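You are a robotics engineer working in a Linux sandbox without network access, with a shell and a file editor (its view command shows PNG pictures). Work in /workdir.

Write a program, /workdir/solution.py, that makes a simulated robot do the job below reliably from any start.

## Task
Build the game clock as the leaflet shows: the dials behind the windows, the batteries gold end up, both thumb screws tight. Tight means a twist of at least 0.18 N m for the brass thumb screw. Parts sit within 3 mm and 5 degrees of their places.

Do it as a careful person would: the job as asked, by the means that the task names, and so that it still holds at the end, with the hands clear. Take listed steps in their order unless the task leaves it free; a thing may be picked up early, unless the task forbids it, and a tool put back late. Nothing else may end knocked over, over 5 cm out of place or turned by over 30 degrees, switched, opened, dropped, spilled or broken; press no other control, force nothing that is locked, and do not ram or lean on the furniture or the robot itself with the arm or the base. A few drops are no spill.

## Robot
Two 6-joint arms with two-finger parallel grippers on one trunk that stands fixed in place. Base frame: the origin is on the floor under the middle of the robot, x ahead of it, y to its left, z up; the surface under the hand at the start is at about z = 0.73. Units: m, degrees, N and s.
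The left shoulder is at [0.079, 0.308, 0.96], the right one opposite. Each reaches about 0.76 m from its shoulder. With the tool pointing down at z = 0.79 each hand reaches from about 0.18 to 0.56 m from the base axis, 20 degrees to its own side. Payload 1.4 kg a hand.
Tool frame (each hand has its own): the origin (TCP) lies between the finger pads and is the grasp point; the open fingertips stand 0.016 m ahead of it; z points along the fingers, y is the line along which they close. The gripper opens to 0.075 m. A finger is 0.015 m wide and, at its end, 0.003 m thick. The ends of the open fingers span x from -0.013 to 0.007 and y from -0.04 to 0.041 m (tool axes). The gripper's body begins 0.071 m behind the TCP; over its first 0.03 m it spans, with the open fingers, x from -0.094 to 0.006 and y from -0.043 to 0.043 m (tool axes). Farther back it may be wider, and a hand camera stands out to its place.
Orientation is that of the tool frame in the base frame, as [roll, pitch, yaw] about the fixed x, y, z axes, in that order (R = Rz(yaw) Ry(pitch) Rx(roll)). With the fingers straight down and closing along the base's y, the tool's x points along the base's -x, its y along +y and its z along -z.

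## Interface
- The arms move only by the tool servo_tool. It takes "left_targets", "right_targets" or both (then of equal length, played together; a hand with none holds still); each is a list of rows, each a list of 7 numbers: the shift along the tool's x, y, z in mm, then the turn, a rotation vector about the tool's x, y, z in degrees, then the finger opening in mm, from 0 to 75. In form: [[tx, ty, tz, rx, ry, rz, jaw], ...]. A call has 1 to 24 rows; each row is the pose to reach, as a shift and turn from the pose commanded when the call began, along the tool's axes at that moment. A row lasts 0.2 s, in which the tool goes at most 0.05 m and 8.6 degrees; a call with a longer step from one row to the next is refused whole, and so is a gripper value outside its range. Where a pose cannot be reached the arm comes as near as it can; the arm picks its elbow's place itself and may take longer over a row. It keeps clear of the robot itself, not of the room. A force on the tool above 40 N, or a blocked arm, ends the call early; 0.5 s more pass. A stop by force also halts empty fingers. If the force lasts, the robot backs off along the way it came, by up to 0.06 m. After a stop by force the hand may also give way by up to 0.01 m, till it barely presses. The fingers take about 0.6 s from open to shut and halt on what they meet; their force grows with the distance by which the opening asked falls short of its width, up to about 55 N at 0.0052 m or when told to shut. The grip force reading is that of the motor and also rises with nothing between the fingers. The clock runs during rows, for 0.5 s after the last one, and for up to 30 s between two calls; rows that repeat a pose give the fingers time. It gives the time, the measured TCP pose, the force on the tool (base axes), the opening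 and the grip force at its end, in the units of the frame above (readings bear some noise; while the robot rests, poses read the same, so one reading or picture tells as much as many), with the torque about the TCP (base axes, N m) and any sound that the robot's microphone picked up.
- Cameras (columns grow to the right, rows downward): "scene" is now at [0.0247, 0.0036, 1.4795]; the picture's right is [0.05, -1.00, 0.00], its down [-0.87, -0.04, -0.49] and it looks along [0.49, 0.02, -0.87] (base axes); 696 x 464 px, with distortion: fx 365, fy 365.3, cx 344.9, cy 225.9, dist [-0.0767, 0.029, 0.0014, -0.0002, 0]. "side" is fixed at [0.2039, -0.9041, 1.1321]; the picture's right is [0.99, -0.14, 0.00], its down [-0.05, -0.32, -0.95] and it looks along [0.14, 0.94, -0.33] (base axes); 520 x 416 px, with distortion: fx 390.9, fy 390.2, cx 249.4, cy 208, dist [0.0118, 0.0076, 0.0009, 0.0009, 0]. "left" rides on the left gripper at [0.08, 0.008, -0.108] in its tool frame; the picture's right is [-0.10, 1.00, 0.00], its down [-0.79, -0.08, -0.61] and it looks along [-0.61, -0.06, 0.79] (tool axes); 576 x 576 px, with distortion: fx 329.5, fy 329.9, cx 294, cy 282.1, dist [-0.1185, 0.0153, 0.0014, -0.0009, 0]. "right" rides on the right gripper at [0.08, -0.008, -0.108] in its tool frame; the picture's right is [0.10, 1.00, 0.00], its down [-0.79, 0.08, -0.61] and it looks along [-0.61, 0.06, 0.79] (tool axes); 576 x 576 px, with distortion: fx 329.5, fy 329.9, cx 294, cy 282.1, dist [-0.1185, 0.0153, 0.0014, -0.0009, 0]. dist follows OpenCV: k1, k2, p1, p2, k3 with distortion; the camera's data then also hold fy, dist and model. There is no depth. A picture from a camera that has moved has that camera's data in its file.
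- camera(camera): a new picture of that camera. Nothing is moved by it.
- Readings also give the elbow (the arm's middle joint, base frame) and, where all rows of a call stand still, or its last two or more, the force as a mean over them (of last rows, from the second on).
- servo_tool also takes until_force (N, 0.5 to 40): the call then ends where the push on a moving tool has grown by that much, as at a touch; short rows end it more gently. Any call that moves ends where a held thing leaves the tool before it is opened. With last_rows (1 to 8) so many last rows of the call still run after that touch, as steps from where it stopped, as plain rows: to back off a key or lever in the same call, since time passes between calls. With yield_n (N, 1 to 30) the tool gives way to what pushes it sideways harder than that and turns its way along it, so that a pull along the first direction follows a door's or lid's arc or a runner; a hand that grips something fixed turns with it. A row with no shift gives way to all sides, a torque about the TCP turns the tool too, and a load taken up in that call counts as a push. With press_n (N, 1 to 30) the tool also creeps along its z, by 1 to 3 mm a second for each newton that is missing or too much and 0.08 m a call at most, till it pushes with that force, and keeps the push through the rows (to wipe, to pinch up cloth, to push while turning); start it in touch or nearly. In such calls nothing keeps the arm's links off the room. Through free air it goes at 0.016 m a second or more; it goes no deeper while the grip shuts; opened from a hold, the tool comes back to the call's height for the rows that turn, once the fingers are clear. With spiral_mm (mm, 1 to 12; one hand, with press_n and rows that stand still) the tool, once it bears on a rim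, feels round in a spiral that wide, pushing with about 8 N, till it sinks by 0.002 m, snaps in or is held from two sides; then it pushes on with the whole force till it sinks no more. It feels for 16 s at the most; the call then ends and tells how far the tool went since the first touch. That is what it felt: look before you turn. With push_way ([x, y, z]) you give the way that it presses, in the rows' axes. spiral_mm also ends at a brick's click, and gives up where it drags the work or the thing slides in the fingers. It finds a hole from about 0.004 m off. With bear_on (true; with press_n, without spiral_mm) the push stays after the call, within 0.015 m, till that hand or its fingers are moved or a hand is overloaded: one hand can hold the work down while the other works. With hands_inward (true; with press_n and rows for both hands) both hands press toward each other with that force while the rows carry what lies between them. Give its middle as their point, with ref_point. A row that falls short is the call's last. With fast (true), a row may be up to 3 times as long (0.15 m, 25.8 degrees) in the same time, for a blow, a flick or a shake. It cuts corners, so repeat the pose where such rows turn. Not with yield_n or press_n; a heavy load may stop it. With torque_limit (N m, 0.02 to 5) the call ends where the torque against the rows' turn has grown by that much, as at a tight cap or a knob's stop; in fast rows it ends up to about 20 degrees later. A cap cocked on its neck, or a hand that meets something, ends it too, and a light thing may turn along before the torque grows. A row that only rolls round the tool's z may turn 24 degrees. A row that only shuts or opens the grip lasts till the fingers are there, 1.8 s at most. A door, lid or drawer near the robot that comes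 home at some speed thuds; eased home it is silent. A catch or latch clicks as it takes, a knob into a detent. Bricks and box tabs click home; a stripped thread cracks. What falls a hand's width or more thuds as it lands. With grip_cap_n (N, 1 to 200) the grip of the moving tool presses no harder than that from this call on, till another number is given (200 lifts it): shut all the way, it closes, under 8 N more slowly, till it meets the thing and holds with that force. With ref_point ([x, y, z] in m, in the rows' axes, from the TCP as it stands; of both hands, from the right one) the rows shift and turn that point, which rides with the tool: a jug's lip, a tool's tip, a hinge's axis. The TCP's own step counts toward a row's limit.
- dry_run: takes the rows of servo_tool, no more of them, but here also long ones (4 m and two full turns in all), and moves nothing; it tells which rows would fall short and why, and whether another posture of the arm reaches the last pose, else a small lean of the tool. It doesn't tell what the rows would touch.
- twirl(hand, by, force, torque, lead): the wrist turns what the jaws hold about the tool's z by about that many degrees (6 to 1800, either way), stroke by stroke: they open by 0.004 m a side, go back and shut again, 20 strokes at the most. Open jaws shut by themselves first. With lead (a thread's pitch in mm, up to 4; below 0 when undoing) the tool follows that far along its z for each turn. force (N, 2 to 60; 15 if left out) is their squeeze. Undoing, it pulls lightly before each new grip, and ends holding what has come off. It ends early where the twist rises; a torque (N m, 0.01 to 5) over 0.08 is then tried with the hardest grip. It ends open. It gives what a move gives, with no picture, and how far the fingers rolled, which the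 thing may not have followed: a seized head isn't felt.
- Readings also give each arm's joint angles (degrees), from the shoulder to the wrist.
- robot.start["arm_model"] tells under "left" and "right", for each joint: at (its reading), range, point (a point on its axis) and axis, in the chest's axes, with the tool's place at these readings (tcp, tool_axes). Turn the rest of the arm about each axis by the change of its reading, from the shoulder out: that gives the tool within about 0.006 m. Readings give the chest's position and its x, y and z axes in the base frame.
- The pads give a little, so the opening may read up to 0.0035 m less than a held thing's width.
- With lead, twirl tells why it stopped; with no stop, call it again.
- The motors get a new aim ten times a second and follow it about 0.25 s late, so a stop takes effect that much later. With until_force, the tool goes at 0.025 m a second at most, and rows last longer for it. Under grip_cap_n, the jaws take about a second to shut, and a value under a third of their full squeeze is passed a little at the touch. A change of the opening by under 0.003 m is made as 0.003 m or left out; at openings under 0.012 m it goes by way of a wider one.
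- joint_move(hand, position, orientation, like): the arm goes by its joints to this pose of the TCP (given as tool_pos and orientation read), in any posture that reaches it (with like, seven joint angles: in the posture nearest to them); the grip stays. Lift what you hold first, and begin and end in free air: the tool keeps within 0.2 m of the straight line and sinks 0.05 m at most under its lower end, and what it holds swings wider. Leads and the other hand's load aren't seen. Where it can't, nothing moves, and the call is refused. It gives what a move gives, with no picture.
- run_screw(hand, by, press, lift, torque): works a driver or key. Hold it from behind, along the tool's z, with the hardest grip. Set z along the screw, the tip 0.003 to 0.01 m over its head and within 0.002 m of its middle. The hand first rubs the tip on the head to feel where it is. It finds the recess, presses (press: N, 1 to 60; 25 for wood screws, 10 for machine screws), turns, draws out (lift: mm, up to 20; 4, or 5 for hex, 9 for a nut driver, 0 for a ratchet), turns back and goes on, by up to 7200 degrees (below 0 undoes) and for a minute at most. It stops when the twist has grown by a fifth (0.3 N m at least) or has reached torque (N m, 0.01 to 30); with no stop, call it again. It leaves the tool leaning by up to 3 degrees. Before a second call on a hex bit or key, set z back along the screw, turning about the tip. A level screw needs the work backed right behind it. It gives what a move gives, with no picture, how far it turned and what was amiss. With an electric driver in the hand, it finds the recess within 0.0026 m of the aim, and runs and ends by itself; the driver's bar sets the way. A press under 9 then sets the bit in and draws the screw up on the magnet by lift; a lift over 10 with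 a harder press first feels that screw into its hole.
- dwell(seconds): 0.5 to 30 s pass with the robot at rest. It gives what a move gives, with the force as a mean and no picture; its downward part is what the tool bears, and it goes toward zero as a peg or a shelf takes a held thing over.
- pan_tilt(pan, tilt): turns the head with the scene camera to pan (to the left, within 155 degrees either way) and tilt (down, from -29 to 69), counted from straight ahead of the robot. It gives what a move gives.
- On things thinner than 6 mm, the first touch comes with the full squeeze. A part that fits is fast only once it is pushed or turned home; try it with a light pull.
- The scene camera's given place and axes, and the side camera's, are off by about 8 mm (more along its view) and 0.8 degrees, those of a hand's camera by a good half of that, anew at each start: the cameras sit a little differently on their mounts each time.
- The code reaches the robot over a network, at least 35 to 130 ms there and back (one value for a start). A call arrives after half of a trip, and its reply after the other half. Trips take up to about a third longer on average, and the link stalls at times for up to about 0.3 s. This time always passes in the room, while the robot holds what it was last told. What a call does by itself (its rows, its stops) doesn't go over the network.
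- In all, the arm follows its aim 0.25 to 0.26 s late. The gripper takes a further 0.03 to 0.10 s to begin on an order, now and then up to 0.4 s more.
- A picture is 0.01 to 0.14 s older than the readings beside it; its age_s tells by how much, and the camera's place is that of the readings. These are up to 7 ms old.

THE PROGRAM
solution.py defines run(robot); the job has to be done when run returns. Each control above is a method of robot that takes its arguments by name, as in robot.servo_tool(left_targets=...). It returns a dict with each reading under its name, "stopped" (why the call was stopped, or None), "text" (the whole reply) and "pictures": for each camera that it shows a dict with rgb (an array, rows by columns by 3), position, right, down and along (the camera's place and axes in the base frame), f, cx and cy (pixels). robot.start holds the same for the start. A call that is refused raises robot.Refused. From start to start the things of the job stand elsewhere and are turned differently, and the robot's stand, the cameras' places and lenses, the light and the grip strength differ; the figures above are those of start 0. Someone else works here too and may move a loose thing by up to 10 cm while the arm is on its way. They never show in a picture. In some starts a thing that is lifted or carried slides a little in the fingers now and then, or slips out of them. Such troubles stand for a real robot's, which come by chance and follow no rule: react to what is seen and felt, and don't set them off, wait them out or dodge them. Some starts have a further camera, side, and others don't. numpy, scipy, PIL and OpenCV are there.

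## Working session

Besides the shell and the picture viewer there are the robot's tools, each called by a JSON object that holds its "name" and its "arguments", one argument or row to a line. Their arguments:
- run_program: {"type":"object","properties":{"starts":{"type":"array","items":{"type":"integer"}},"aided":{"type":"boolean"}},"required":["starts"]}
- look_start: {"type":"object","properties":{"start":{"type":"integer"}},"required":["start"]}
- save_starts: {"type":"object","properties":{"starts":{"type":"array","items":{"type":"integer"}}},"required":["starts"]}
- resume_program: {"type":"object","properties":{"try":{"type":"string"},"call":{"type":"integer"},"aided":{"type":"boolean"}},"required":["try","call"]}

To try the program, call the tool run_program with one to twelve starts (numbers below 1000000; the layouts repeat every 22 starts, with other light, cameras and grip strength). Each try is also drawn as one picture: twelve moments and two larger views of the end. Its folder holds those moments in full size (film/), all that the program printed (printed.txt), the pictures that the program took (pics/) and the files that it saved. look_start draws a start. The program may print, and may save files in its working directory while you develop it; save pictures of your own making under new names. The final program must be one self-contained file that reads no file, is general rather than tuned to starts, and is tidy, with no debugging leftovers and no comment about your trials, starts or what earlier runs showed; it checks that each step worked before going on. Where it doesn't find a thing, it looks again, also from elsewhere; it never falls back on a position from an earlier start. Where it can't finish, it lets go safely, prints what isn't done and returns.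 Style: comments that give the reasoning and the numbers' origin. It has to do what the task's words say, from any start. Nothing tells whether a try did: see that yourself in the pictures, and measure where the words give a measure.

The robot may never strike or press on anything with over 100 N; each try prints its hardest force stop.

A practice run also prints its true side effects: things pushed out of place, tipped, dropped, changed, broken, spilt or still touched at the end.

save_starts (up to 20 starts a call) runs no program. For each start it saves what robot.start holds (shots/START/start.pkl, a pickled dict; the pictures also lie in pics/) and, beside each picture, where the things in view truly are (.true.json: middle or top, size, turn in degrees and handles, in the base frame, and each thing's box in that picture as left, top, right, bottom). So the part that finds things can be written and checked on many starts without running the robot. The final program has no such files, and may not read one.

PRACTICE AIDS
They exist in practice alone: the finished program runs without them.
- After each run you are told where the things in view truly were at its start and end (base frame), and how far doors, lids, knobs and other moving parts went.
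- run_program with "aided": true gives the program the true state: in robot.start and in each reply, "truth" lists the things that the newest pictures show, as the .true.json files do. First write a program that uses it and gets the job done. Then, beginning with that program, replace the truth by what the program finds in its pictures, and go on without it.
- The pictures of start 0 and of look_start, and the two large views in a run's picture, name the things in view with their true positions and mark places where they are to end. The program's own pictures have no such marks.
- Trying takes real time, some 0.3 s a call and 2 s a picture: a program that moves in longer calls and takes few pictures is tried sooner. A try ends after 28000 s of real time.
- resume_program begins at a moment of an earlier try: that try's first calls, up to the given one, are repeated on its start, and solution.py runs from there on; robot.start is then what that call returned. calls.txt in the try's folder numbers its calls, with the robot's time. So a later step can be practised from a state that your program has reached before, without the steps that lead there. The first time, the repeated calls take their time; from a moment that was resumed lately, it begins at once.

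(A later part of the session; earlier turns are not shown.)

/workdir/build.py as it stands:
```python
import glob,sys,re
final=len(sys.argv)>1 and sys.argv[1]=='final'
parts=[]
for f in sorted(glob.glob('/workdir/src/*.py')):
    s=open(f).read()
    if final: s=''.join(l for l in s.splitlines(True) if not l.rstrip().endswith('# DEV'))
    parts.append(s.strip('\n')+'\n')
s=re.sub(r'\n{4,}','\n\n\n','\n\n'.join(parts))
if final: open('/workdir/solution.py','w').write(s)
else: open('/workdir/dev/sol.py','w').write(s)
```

```bash
cd /workdir && grep -n "" runs/039_start139/log.txt | sed -n '276,420p' | cut -c1-150 | grep -v "^[0-9]*:  screw False True \[-0.0, 0.4" | head -90
```

```text
278:  twists [0.   0.   0.17 0.23 0.25 0.3  0.27] 0.07
279:  turned 2203
281:== tightening screw 2 | call 694 look 177 t 1319 cpu 134
282:twirl right tilt 0 stroke 150 t 1319.2
283:  screw False True [-0.0, -0.0, -0.0, -0.0, -0.0, 0.0] [ 0.4 -0.9  3.1] [2.0, 0.5, -24.7, -0.2, -0.1, 0.9]
284:  screw False True [-0.0, 0.0, -0.0, -0.0, -0.0, 0.0] [ 0.1 -0.3  1.3] [1.5, 0.3, -11.8, -0.1, -0.1, 0.2]
285:  screw True True [0.1, 0.0, -3.5, 0.2, 0.3, 0.0] [-0.   0.4 -1.6] [-0.3, -1.9, -3.1, 0.2, -0.2, 0.5]
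286:  screw False True [0.1, 0.0, -3.9, 0.2, 0.3, 0.0] [-0.1  0.3 -0. ] [-0.2, -0.6, 1.4, 0.1, 0.1, 0.1]
287:  screw False True [0.0, 0.0, -4.4, 0.2, 0.3, 0.0] [-0.1 -0.   0. ] [0.2, 0.4, 1.4, -0.2, -0.1, -0.0]
288:  screw False True [0.0, 0.0, -4.8, 0.2, 0.3, 0.0] [ 0.1  0.1 -0.3] [-0.2, 0.1, 1.6, -0.1, 0.1, 0.0]
289:  screw False True [0.0, 0.0, -5.2, 0.2, 0.3, 0.0] [ 0.  -0.1 -0.6] [0.8, 0.5, 1.7, -0.2, 0.3, 0.1]
290:  screw False True [0.0, 0.0, -5.6, 0.2, 0.3, 0.0] [0.  0.1 1.4] [2.3, 0.5, 1.4, -0.2, 0.4, 0.2]
291:  screw False True [-0.0, 0.0, -6.1, 0.2, 0.3, 0.0] [ 0.2  0.  -0.6] [2.9, 0.5, 0.8, -0.0, 0.6, 0.2]
292:  screw False True [-0.0, 0.0, -6.3, 0.2, 0.3, 0.0] [ 0.2 -0.2 -0.2] [2.5, -0.0, 1.1, -0.2, 0.5, 0.3]
293:  screw False True [-0.0, 0.0, -6.3, 0.2, 0.3, 0.0] [-0.   0.1  0.5] [2.6, 0.5, 1.0, -0.2, 0.9, 0.4]
294:  screw False True [-0.0, 0.0, -6.3, 0.2, 0.3, 0.0] [ 0.2 -0.1 -1.2] [3.1, 1.4, 1.6, -0.5, 0.6, 0.2]
295:  screw False True [-0.0, 0.0, -6.3, 0.2, 0.3, 0.0] [-0.1  0.3 -0.3] [1.6, 0.8, 1.3, -0.4, 0.6, -0.1]
296:  screw False True [-0.0, 0.0, -6.3, 0.2, 0.2, 0.0] [-0.1 -0.   1.7] [3.3, 0.6, 1.1, -0.1, 0.9, 0.1]
297:  screw False True [-0.0, 0.0, -6.3, 0.2, 0.2, 0.0] [-0.  -0.3 -0.6] [3.5, 0.6, 1.0, -0.2, 0.8, 0.1]
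298:  screw False True [-0.1, 0.0, -6.3, 0.2, 0.2, 0.0] [ 0.3  0.4 -1.4] [2.6, 0.8, 1.3, -0.5, 0.7, 0.2]
299:  screw False True [-0.1, 0.0, -6.3, 0.2, 0.2, 0.0] [-0.2 -0.1  1.3] [2.5, -0.1, 0.9, -0.2, 0.8, 0.3]
300:  screw False True [-0.1, 0.0, -6.3, 0.2, 0.2, 0.0] [-0.  -0.1 -1.1] [2.4, 1.0, 1.5, -0.1, 0.7, 0.1]
301:  screw False True [-0.1, 0.0, -6.3, 0.2, 0.2, 0.0] [-0.   0.1  1.2] [2.1, -0.2, 1.0, -0.0, 0.6, 0.2]
302:  screw False True [-0.1, 0.0, -6.3, 0.2, 0.2, 0.0] [ 0.1 -0.  -0.9] [2.9, 0.6, 1.4, -0.3, 0.5, 0.2]
303:  screw False True [-0.1, 0.0, -6.3, 0.2, 0.2, 0.0] [0.2 0.2 0.4] [2.9, 0.4, 1.4, -0.2, 0.5, 0.4]
304:  screw False True [-0.1, 0.0, -6.3, 0.2, 0.2, 0.0] [-0.1 -0.2  0.5] [3.3, 1.9, 0.7, -0.4, 0.7, 0.3]
305:  screw False True [-0.1, 0.0, -6.3, 0.2, 0.2, 0.0] [ 0.2 -0.2 -1.3] [3.2, 1.0, 1.2, -0.2, 0.7, 0.3]
306:  screw False True [-0.1, 0.0, -6.3, 0.2, 0.2, 0.0] [-0.1  0.1 -0.1] [2.7, 0.5, 0.9, -0.2, 0.6, 0.1]
307:  screw False True [-0.1, 0.0, -6.3, 0.2, 0.2, 0.0] [0.1 0.2 0.6] [2.4, 1.4, 0.9, -0.1, 0.6, 0.0]
308:  turned 3450
309:  screw False True [-0.1, 0.0, -6.3, 0.2, 0.2, 0.0] [ 0.1 -0.5 -0.2] [3.0, 1.9, -23.0, -0.3, 0.7, -0.1]
310:Trouble: a screw does not get tight.
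311:== tightening screw 2 | call 831 look 204 t 1664 cpu 142
312:twirl right tilt 0 stroke 150 t 1663.9
313:  screw False True [-0.1, 0.0, -4.9, 0.3, 0.2, 0.0] [-0.3  0.4  0.1] [1.2, 1.5, -24.1, -0.1, 0.6, 0.0]
314:  screw False True [-0.1, 0.0, -4.9, 0.3, 0.2, 0.0] [ 0.2 -0.1 -0.2] [3.0, 0.6, -10.4, -0.4, 0.6, 0.2]
315:  screw False True [-0.1, 0.0, -5.3, 0.3, 0.2, 0.0] [ 0.4 -0.2  1.9] [3.4, 0.6, 1.0, -0.2, 0.6, 0.2]
316:  screw False True [-0.1, 0.0, -5.8, 0.3, 0.2, 0.0] [-0.2  0.1  0.3] [3.1, -0.4, 0.8, -0.0, 0.8, 0.2]
317:  screw False True [-0.1, 0.0, -6.2, 0.3, 0.2, 0.0] [ 0.3 -0.1 -0.5] [3.4, 0.4, 0.8, -0.3, 0.8, 0.0]
318:  screw False True [-0.1, 0.0, -6.3, 0.3, 0.2, 0.0] [-0.2  0.1 -1.8] [3.5, -0.7, 0.7, -0.0, 1.0, 0.1]
319:  screw False True [-0.1, 0.0, -6.3, 0.3, 0.2, 0.0] [ 0.1 -0.1  0.2] [2.6, -0.7, 0.7, 0.2, 0.7, -0.0]
320:  screw False True [-0.1, 0.0, -6.3, 0.3, 0.2, 0.0] [0.  0.  0.7] [1.7, 0.6, 1.7, -0.1, 0.7, 0.4]
321:  screw False True [-0.1, 0.0, -6.3, 0.3, 0.2, 0.0] [-0.  -0.   0.4] [1.5, 0.1, 1.6, 0.2, 0.9, -0.1]
322:  screw False True [-0.1, 0.0, -6.3, 0.3, 0.2, 0.0] [-0.2  0.   0.1] [3.2, -0.5, 1.3, 0.0, 0.7, 0.3]
323:  screw False True [-0.1, 0.0, -6.3, 0.3, 0.2, 0.0] [ 0.   0.2 -1. ] [2.4, -0.5, 1.3, 0.1, 0.8, 0.1]
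324:  screw False True [-0.1, 0.0, -6.3, 0.3, 0.2, 0.0] [ 0.1 -0.4  2.3] [4.4, -0.6, 0.4, 0.3, 0.9, 0.2]
325:  screw False True [-0.1, 0.0, -6.3, 0.3, 0.2, 0.0] [ 0.1  0.3 -1. ] [3.0, -0.2, 1.7, 0.1, 0.8, -0.1]
326:  screw False True [-0.1, 0.0, -6.3, 0.3, 0.2, 0.0] [-0.1 -0.2 -1.5] [3.0, -0.4, 1.5, 0.2, 0.6, 0.3]
327:  screw False True [-0.1, 0.0, -6.3, 0.3, 0.2, 0.0] [0.  0.2 0.8] [2.6, -0.5, 1.0, -0.1, 0.9, 0.0]
328:  screw False True [-0.1, 0.0, -6.3, 0.3, 0.2, 0.0] [-0.1 -0.2  0.7] [2.5, 0.0, 1.6, -0.1, 0.8, 0.4]
329:  screw False True [-0.1, 0.0, -6.3, 0.3, 0.2, 0.0] [ 0.   0.  -0.6] [3.6, -0.8, 1.2, 0.3, 0.6, 0.2]
330:  screw False True [-0.1, 0.0, -6.3, 0.3, 0.2, 0.0] [ 0.1 -0.  -0.6] [2.1, 0.3, 1.5, -0.2, 0.7, 0.1]
331:  screw False True [-0.1, 0.0, -6.3, 0.3, 0.2, 0.0] [-0.1  0.1  1.1] [2.4, -0.5, 1.6, -0.1, 0.8, -0.0]
332:  screw False True [-0.1, 0.0, -6.3, 0.3, 0.2, 0.0] [ 0.1 -0.  -1.8] [2.8, 0.2, 1.5, -0.0, 0.7, 0.3]
333:  screw False True [-0.1, 0.0, -6.3, 0.3, 0.2, 0.0] [0.1 0.1 0.3] [2.9, -0.4, 1.1, 0.0, 0.7, 0.3]
334:  screw False True [-0.0, 0.0, -6.3, 0.3, 0.2, 0.0] [-0.1 -0.  -0.3] [2.3, -0.2, 0.1, 0.2, 0.7, 0.3]
335:  screw False True [-0.0, 0.0, -6.3, 0.3, 0.2, 0.0] [-0.3  0.   1.5] [3.2, 1.1, 1.7, -0.0, 0.7, 0.3]
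336:  screw False True [-0.0, 0.0, -6.3, 0.3, 0.2, 0.0] [ 0.2 -0.1 -0.2] [3.2, -0.5, 1.1, -0.1, 0.9, -0.2]
337:  screw False True [-0.0, 0.0, -6.3, 0.3, 0.2, 0.0] [ 0.   0.  -0.1] [2.6, 0.3, 1.1, -0.2, 0.8, 0.2]
338:  turned 3450
339:  screw False True [-0.0, 0.0, -6.3, 0.3, 0.2, 0.0] [-0.5  0.2 -2.6] [3.3, 0.5, -22.8, -0.4, 1.1, -0.3]
340:Trouble: a screw does not get tight.
341:== checking the screw | call 975 look 232 t 2007 cpu 150
342:  seated True False 3 [-0.5, 0.9, 0.6, -0.8, -0.5, 0.0]
343:== tightening screw 2 | call 976 look 233 t 2007 cpu 150
344:twirl right tilt 0 stroke 150 t 2006.8
345:  screw True True [-1.9, 0.6, -3.8, -0.6, -1.8, 0.0] [-0.6  0.1  1.1] [-1.0, 0.8, -26.9, -0.2, 0.6, -0.1]
346:  screw True True [-1.9, 0.6, -3.7, -0.6, -1.8, 0.0] [ 0.3  0.4 -0.9] [-0.1, 0.3, -12.2, 0.1, 0.3, -0.1]
347:Trouble: the fingers missed a screw's head.
348:== checking the screw | call 991 look 237 t 2029 cpu 152
349:  seated False False 2 [-0.0, 0.0, -0.0, -0.0, 0.0, 0.0]
350:  seated True False 3 [0.2, 0.2, -0.2, -0.2, 0.2, 0.0]
351:== tightening screw 2 | call 995 look 239 t 2032 cpu 152
352:twirl right tilt 0 stroke 150 t 2032.2
353:  screw False True [0.2, 0.2, -0.2, -0.2, 0.2, 0.0] [-0.1 -0.1 -0.1] [0.5, 1.0, -22.9, -0.2, 0.5, -0.4]
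354:  screw False True [0.2, 0.2, -0.2, -0.2, 0.2, 0.0] [0.1 0.1 0.6] [1.0, 0.2, -12.4, 0.1, 0.3, -0.0]
355:Trouble: the fingers missed a screw's head.
356:== tightening screw 2 | call 1008 look 242 t 2050 cpu 153
357:twirl right tilt 0 stroke 150 t 2049.9
358:  screw False True [-0.8, 0.8, -6.9, 1.2, -0.9, 0.0] [-0.3  0.5  0.2] [-0.7, 0.3, -23.3, -0.1, 0.3, -0.7]
359:  screw False True [-0.8, 0.8, -6.9, 1.2, -0.9, 0.0] [0.4 0.1 0.7] [-0.7, -0.8, -11.9, 0.1, -0.0, 0.2]
360:  screw False True [-0.8, 0.8, -6.3, 1.2, -0.9, 0.0] [ 0.1 -0.2 -0.3] [3.7, -0.5, 1.5, -0.1, 0.8, 0.1]
361:  screw False True [-0.8, 0.8, -6.3, 1.2, -0.9, 0.0] [ 0.  -0.3  1.5] [3.4, -0.2, 1.0, -0.1, 0.7, 0.2]
362:  screw False True [-0.8, 0.8, -6.3, 1.2, -0.9, 0.0] [ 0.1 -0.  -0.1] [3.2, -0.0, 0.9, 0.0, 0.8, 0.1]
363:  screw False True [-0.8, 0.8, -6.3, 1.2, -0.9, 0.0] [ 0.1 -0.3  2.4] [4.7, -1.2, -0.1, 0.2, 1.2, 0.3]
364:  screw False True [-0.8, 0.8, -6.3, 1.2, -0.9, 0.0] [ 0.   0.2 -1. ] [3.1, -0.4, 1.0, 0.1, 0.8, 0.1]
365:  screw False True [-0.8, 0.9, -6.3, 1.2, -0.9, 0.0] [-0.2  0.2 -0.5] [2.6, -0.0, 1.4, 0.3, 0.7, -0.2]
366:  screw False True [-0.8, 0.9, -6.3, 1.2, -0.9, 0.0] [0.  0.  0.2] [2.9, -0.4, 1.0, -0.0, 0.8, -0.2]
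367:  screw False True [-0.8, 0.9, -6.3, 1.2, -0.9, 0.0] [ 0.2  0.1 -0.4] [2.9, -0.7, 1.8, 0.3, 0.7, 0.2]
368:  screw False True [-0.8, 0.9, -6.3, 1.2, -0.9, 0.0] [-0.2 -0.3 -0.5] [2.5, -0.5, 1.3, 0.0, 0.8, 0.1]
```

View /workdir/runs/039_start139/film.png

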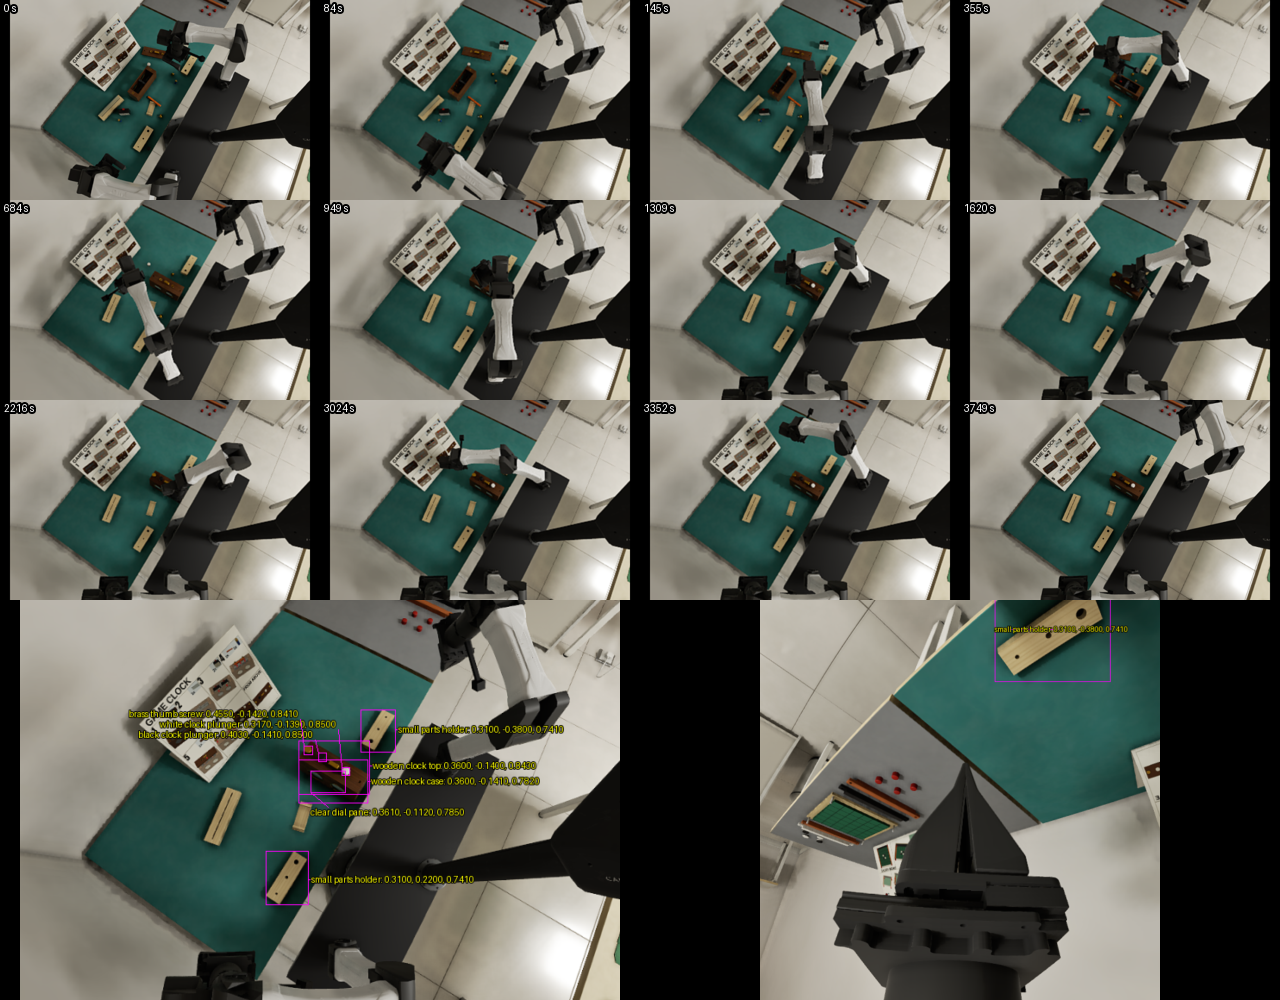

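```bash
cd /workdir/dev && cat vw.py | head -40; python vw.py 039_start139 154 156 157 158 178 179 190 232 raw q
```

```text
"""vw.py run idx... : re-digests logged looks from their snapshots. idx may be n or n:x0,y0,size (crop)"""
from rr import *
def looks(run): return [x for x in load(run) if x[0]=='look']
def redo(x,log=True):
    w=World.__new__(World);w.arms,w.things,P,w.pictures,w.case,w.sought=pickle.loads(x[4]);arms,things=w.arms,w.things
    for t in things: t.shape=SHAPES[t.kind]
    w.P=np.zeros((72+240,)*2);w.P[:len(P),:len(P)]=P;w.ground=Ground(arms);w.rng=np.random.default_rng(0);w.excused=[];w.ground.inside+=1;w.astray=set(os.environ.get('ASTRAY','').split(','))
    if log: w.note=lambda arm,view,k,f,tag:f and print('     %s %s sc %.2f sup %.2f ag %.2f sp %.2f sh %.2f st %.1f/%.1f'%(k,tag,f.score,f.support,f.agree,f.spill,f.share,*f.dev),f.motion/np.repeat((MM,DEG),3))
    a=w.arms[x[1]=='right'];p=pic(x[2]);return w,a,w.digest(a,p),p
def tile(ims,n=3):
    ims=ims+[0*ims[0]]*(-len(ims)%n) if len(ims)>n else ims
    return np.vstack([np.hstack(ims[i:i+n]) for i in range(0,len(ims),n)])
if __name__=='__main__':
    L=looks(sys.argv[1]);print(len(L),'looks');ims=[];raw='raw' in sys.argv;quiet='q' in sys.argv
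    for s in sys.argv[2:]:
        if s in('raw','q'): continue
        i,*c=s.split(':');print('look',i);w,a,v,p=redo(L[int(i)],not quiet)
        x0,y0,n=map(int,c[0].split(',')) if c else (0,0,576);k=576/n
        im=cv2.resize(bright(p['rgb'],v.exposure),None,fx=k,fy=k,interpolation=cv2.INTER_CUBIC) if raw else draw(w,a,v,p['rgb'],k)
        ims.append(cv2.resize(im[int(y0*k):int(y0*k)+(576 if c else 480),int(x0*k):int(x0*k)+576],(576,576 if c else 480)))
    save('a',tile(ims))
451 looks
look 154
look 156
look 157
look 158
look 178
look 179
look 190
look 232
```

View /workdir/v/a.png

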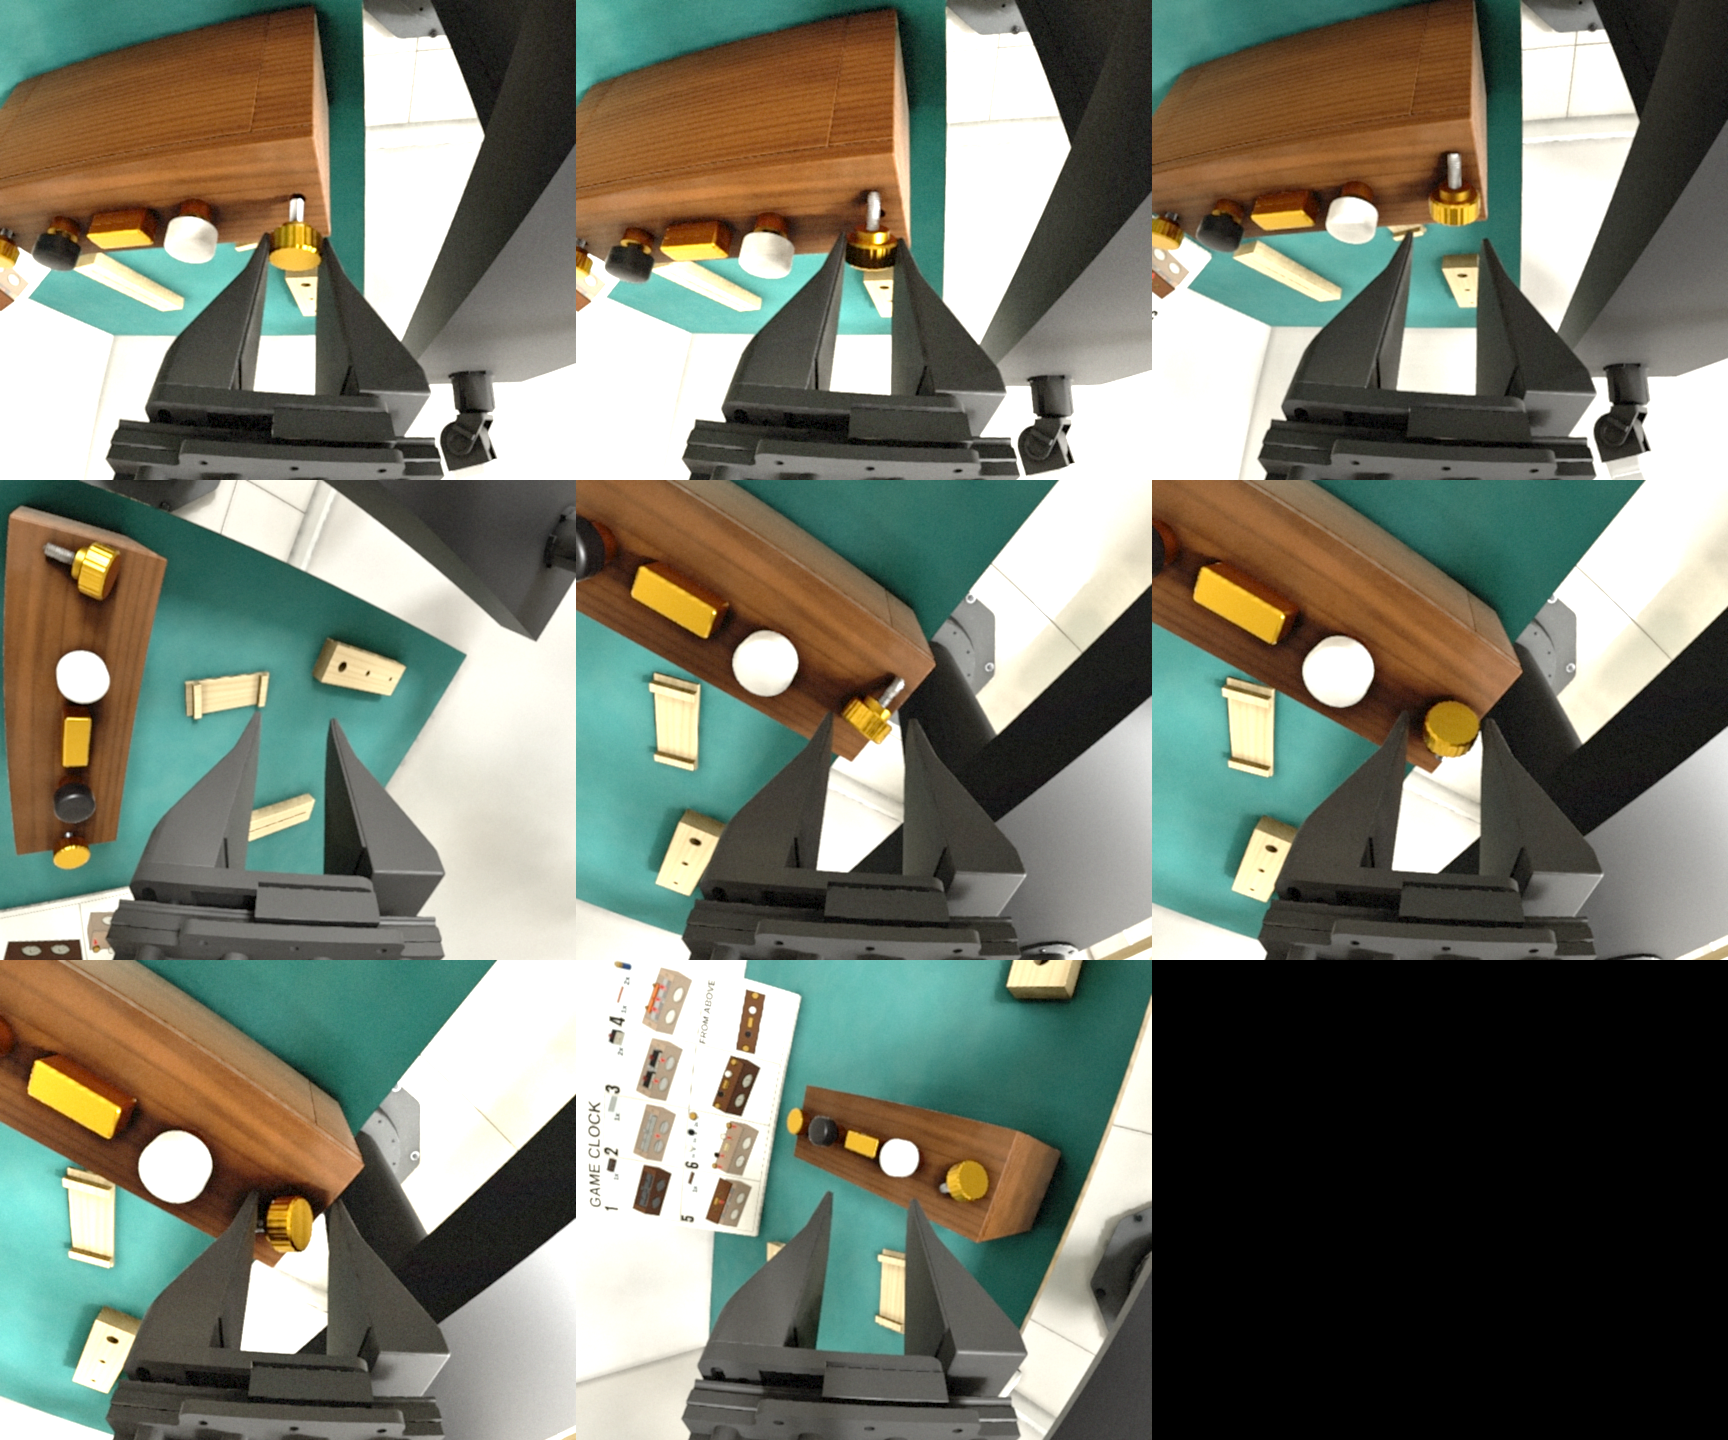

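```bash
cd /workdir/dev && sed -i 's/^    for t in things: t.shape=SHAPES\[t.kind\]$/    for t in things:\n        t.shape=SHAPES[t.kind]\n        if not hasattr(t,"speed"): t.speed,t.track=np.zeros(3),None\n    w.time=0/' vw.py && cd .. && python build.py && cd dev && python vw.py 039_start139 152:200,120,180 153:200,120,180 154:200,120,180 155:200,120,180 156:200,120,180 157:200,120,180 | grep -E "look|screw|closed"
```

```text
451 looks
look 152
     screw old sc 1.00 sup 0.90 ag 0.88 sp 0.00 sh 0.84 st 0.7/0.0 [ 0.86 -0.28 -0.45 -0.6  -0.86  0.01]
look 153
     closed case old sc 0.80 sup 0.80 ag 0.95 sp 0.00 sh 0.90 st 0.0/0.0 [ 0.7   0.34  0.58 -0.03 -0.16 -0.22]
     screw old sc 0.69 sup 0.69 ag 0.69 sp 0.00 sh 0.48 st 0.0/0.0 [-0.17 -0.06  0.42  0.04  0.11  0.04]
     screw old sc 0.69 sup 0.69 ag 1.03 sp 0.00 sh 0.83 st 0.0/0.0 [ 0.68 -0.   -0.1  -0.04 -0.84 -0.01]
     closed case old sc 0.80 sup 0.80 ag 0.94 sp 0.00 sh 0.90 st 0.0/0.0 [-0.01 -0.29  0.71 -0.04 -0.07 -0.14]
     screw old sc 0.67 sup 0.67 ag 0.70 sp 0.00 sh 0.48 st 0.0/0.0 [-0.01 -0.09  0.2   0.01  0.07  0.02]
     screw old sc 0.70 sup 0.70 ag 1.04 sp 0.00 sh 0.83 st 0.0/0.0 [ 0.63  0.02 -0.08 -0.01 -0.76 -0.01]
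     screw old sc 0.70 sup 0.70 ag 1.03 sp 0.00 sh 0.84 st 0.0/0.0 [ 1.46  0.04 -0.31  0.02 -1.97 -0.  ]
look 154
     closed case old sc 0.79 sup 0.79 ag 0.95 sp 0.00 sh 0.89 st 0.0/0.0 [-0.07 -0.11  0.65  0.02  0.02  0.01]
     screw old sc 0.61 sup 0.61 ag 0.66 sp 0.00 sh 0.36 st 0.0/0.0 [-0.08  0.02  0.05  0.    0.05  0.  ]
     screw old sc 0.57 sup 0.57 ag 1.08 sp 0.00 sh 0.83 st 0.0/0.0 [ 0.38  0.02 -0.12  0.04 -0.21 -0.  ]
     closed case old sc 0.75 sup 0.75 ag 0.94 sp 0.00 sh 0.89 st 0.0/0.0 [ 0.07  0.22  0.33  0.07 -0.02 -0.04]
     closed case old sc 0.75 sup 0.75 ag 0.94 sp 0.00 sh 0.90 st 0.0/0.0 [ 0.04  0.2   0.35  0.08 -0.04 -0.08]
     screw old sc 0.61 sup 0.61 ag 0.65 sp 0.00 sh 0.36 st 0.0/0.0 [-0.06  0.    0.04  0.    0.05  0.  ]
     screw old sc 0.58 sup 0.58 ag 1.08 sp 0.00 sh 0.83 st 0.0/0.0 [ 0.39  0.02 -0.12  0.04 -0.17 -0.  ]
     screw old sc 0.61 sup 0.61 ag 1.08 sp 0.00 sh 0.85 st 0.0/0.0 [ 0.99  0.07 -0.68  0.04  3.52 -0.01]
look 155
     closed case old sc 0.76 sup 0.76 ag 0.94 sp 0.00 sh 0.88 st 0.0/0.0 [-0.57  2.08  0.01  0.2   0.03 -0.23]
     screw old sc 0.42 sup 0.43 ag 0.54 sp 0.00 sh 0.19 st 0.0/0.0 [-0.06  0.1  -0.03 -0.02 -0.01 -0.04]
     screw old sc 0.22 sup 0.22 ag 0.98 sp 0.00 sh 0.83 st 0.0/0.0 [-0.21  0.07 -0.24  0.04  0.23  0.  ]
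     closed case old sc 0.78 sup 0.78 ag 0.93 sp 0.00 sh 0.88 st 0.0/0.0 [-0.07  0.18  0.25  0.09  0.   -0.15]
     closed case old sc 0.79 sup 0.79 ag 0.94 sp 0.00 sh 0.88 st 0.0/0.0 [-0.13  0.17  0.3   0.08 -0.01 -0.2 ]
     screw old sc 0.45 sup 0.46 ag 0.55 sp 0.00 sh 0.19 st 0.0/0.0 [-0.04  0.04 -0.02 -0.02 -0.01 -0.01]
     screw old sc 0.23 sup 0.23 ag 0.98 sp 0.00 sh 0.83 st 0.0/0.0 [-0.22  0.08 -0.22  0.05  0.24  0.  ]
     screw old sc 0.42 sup 0.42 ag 1.07 sp 0.00 sh 0.83 st 0.0/0.0 [-7.31 -0.14  2.14 -0.24 12.39  0.01]
look 156
     closed case old sc 0.79 sup 0.79 ag 0.91 sp 0.00 sh 0.88 st 0.0/0.0 [ 0.21  0.04  0.35  0.07 -0.03 -0.07]
     screw old sc 0.75 sup 0.76 ag 0.54 sp 0.00 sh 0.30 st 0.0/0.0 [-0.1   0.12  0.   -0.01  0.   -0.05]
     screw old sc 0.22 sup 0.31 ag 0.46 sp 0.00 sh 0.78 st 0.0/0.0 [ 0.16  0.1   0.58  0.06 -0.3  -0.  ]
     closed case old sc 0.79 sup 0.79 ag 0.92 sp 0.00 sh 0.88 st 0.0/0.0 [-0.    0.24  0.25  0.1  -0.01 -0.13]
     closed case old sc 0.79 sup 0.79 ag 0.92 sp 0.00 sh 0.88 st 0.0/0.0 [-0.01  0.22  0.3   0.09 -0.02 -0.21]
     screw old sc 0.75 sup 0.76 ag 0.54 sp 0.00 sh 0.26 st 0.0/0.0 [-0.08  0.08  0.   -0.01 -0.01 -0.02]
     screw old sc 0.22 sup 0.31 ag 0.46 sp 0.00 sh 0.78 st 0.0/0.0 [ 0.16  0.09  0.57  0.06 -0.29 -0.  ]
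     screw old sc 0.45 sup 0.57 ag 0.43 sp 0.00 sh 0.81 st 0.0/0.0 [-1.72  0.24  6.01  0.33  3.63 -0.01]
look 157
     closed case old sc 0.67 sup 0.67 ag 0.93 sp 0.00 sh 0.89 st 0.0/0.0 [-0.46  0.16  0.71 -0.01  0.04 -0.18]
     screw old sc 0.70 sup 0.70 ag 0.77 sp 0.00 sh 0.68 st 0.0/0.0 [-0.11  0.42 -0.05  0.03  0.08 -0.11]
     screw old sc 0.52 sup 0.52 ag 0.62 sp 0.00 sh 0.93 st 0.0/0.0 [ 0.05  0.3  -1.9   0.09 -0.18  0.03]
     closed case old sc 0.68 sup 0.68 ag 0.92 sp 0.00 sh 0.90 st 0.0/0.0 [ 0.15  0.18  0.15  0.01 -0.05 -0.14]
     closed case old sc 0.68 sup 0.68 ag 0.91 sp 0.00 sh 0.90 st 0.0/0.0 [ 0.15  0.11  0.15  0.02 -0.04 -0.27]
     screw old sc 0.65 sup 0.65 ag 0.77 sp 0.00 sh 0.68 st 0.0/0.0 [-0.11  0.21 -0.08 -0.    0.1  -0.05]
     screw old sc 0.55 sup 0.55 ag 0.62 sp 0.00 sh 0.93 st 0.0/0.0 [ 0.04  0.32 -1.98  0.07 -0.19  0.02]
     screw old sc 0.56 sup 0.56 ag 0.67 sp 0.00 sh 0.92 st 0.0/0.0 [ 0.3  -0.16 -2.95  4.65 -1.59 -0.68]
```

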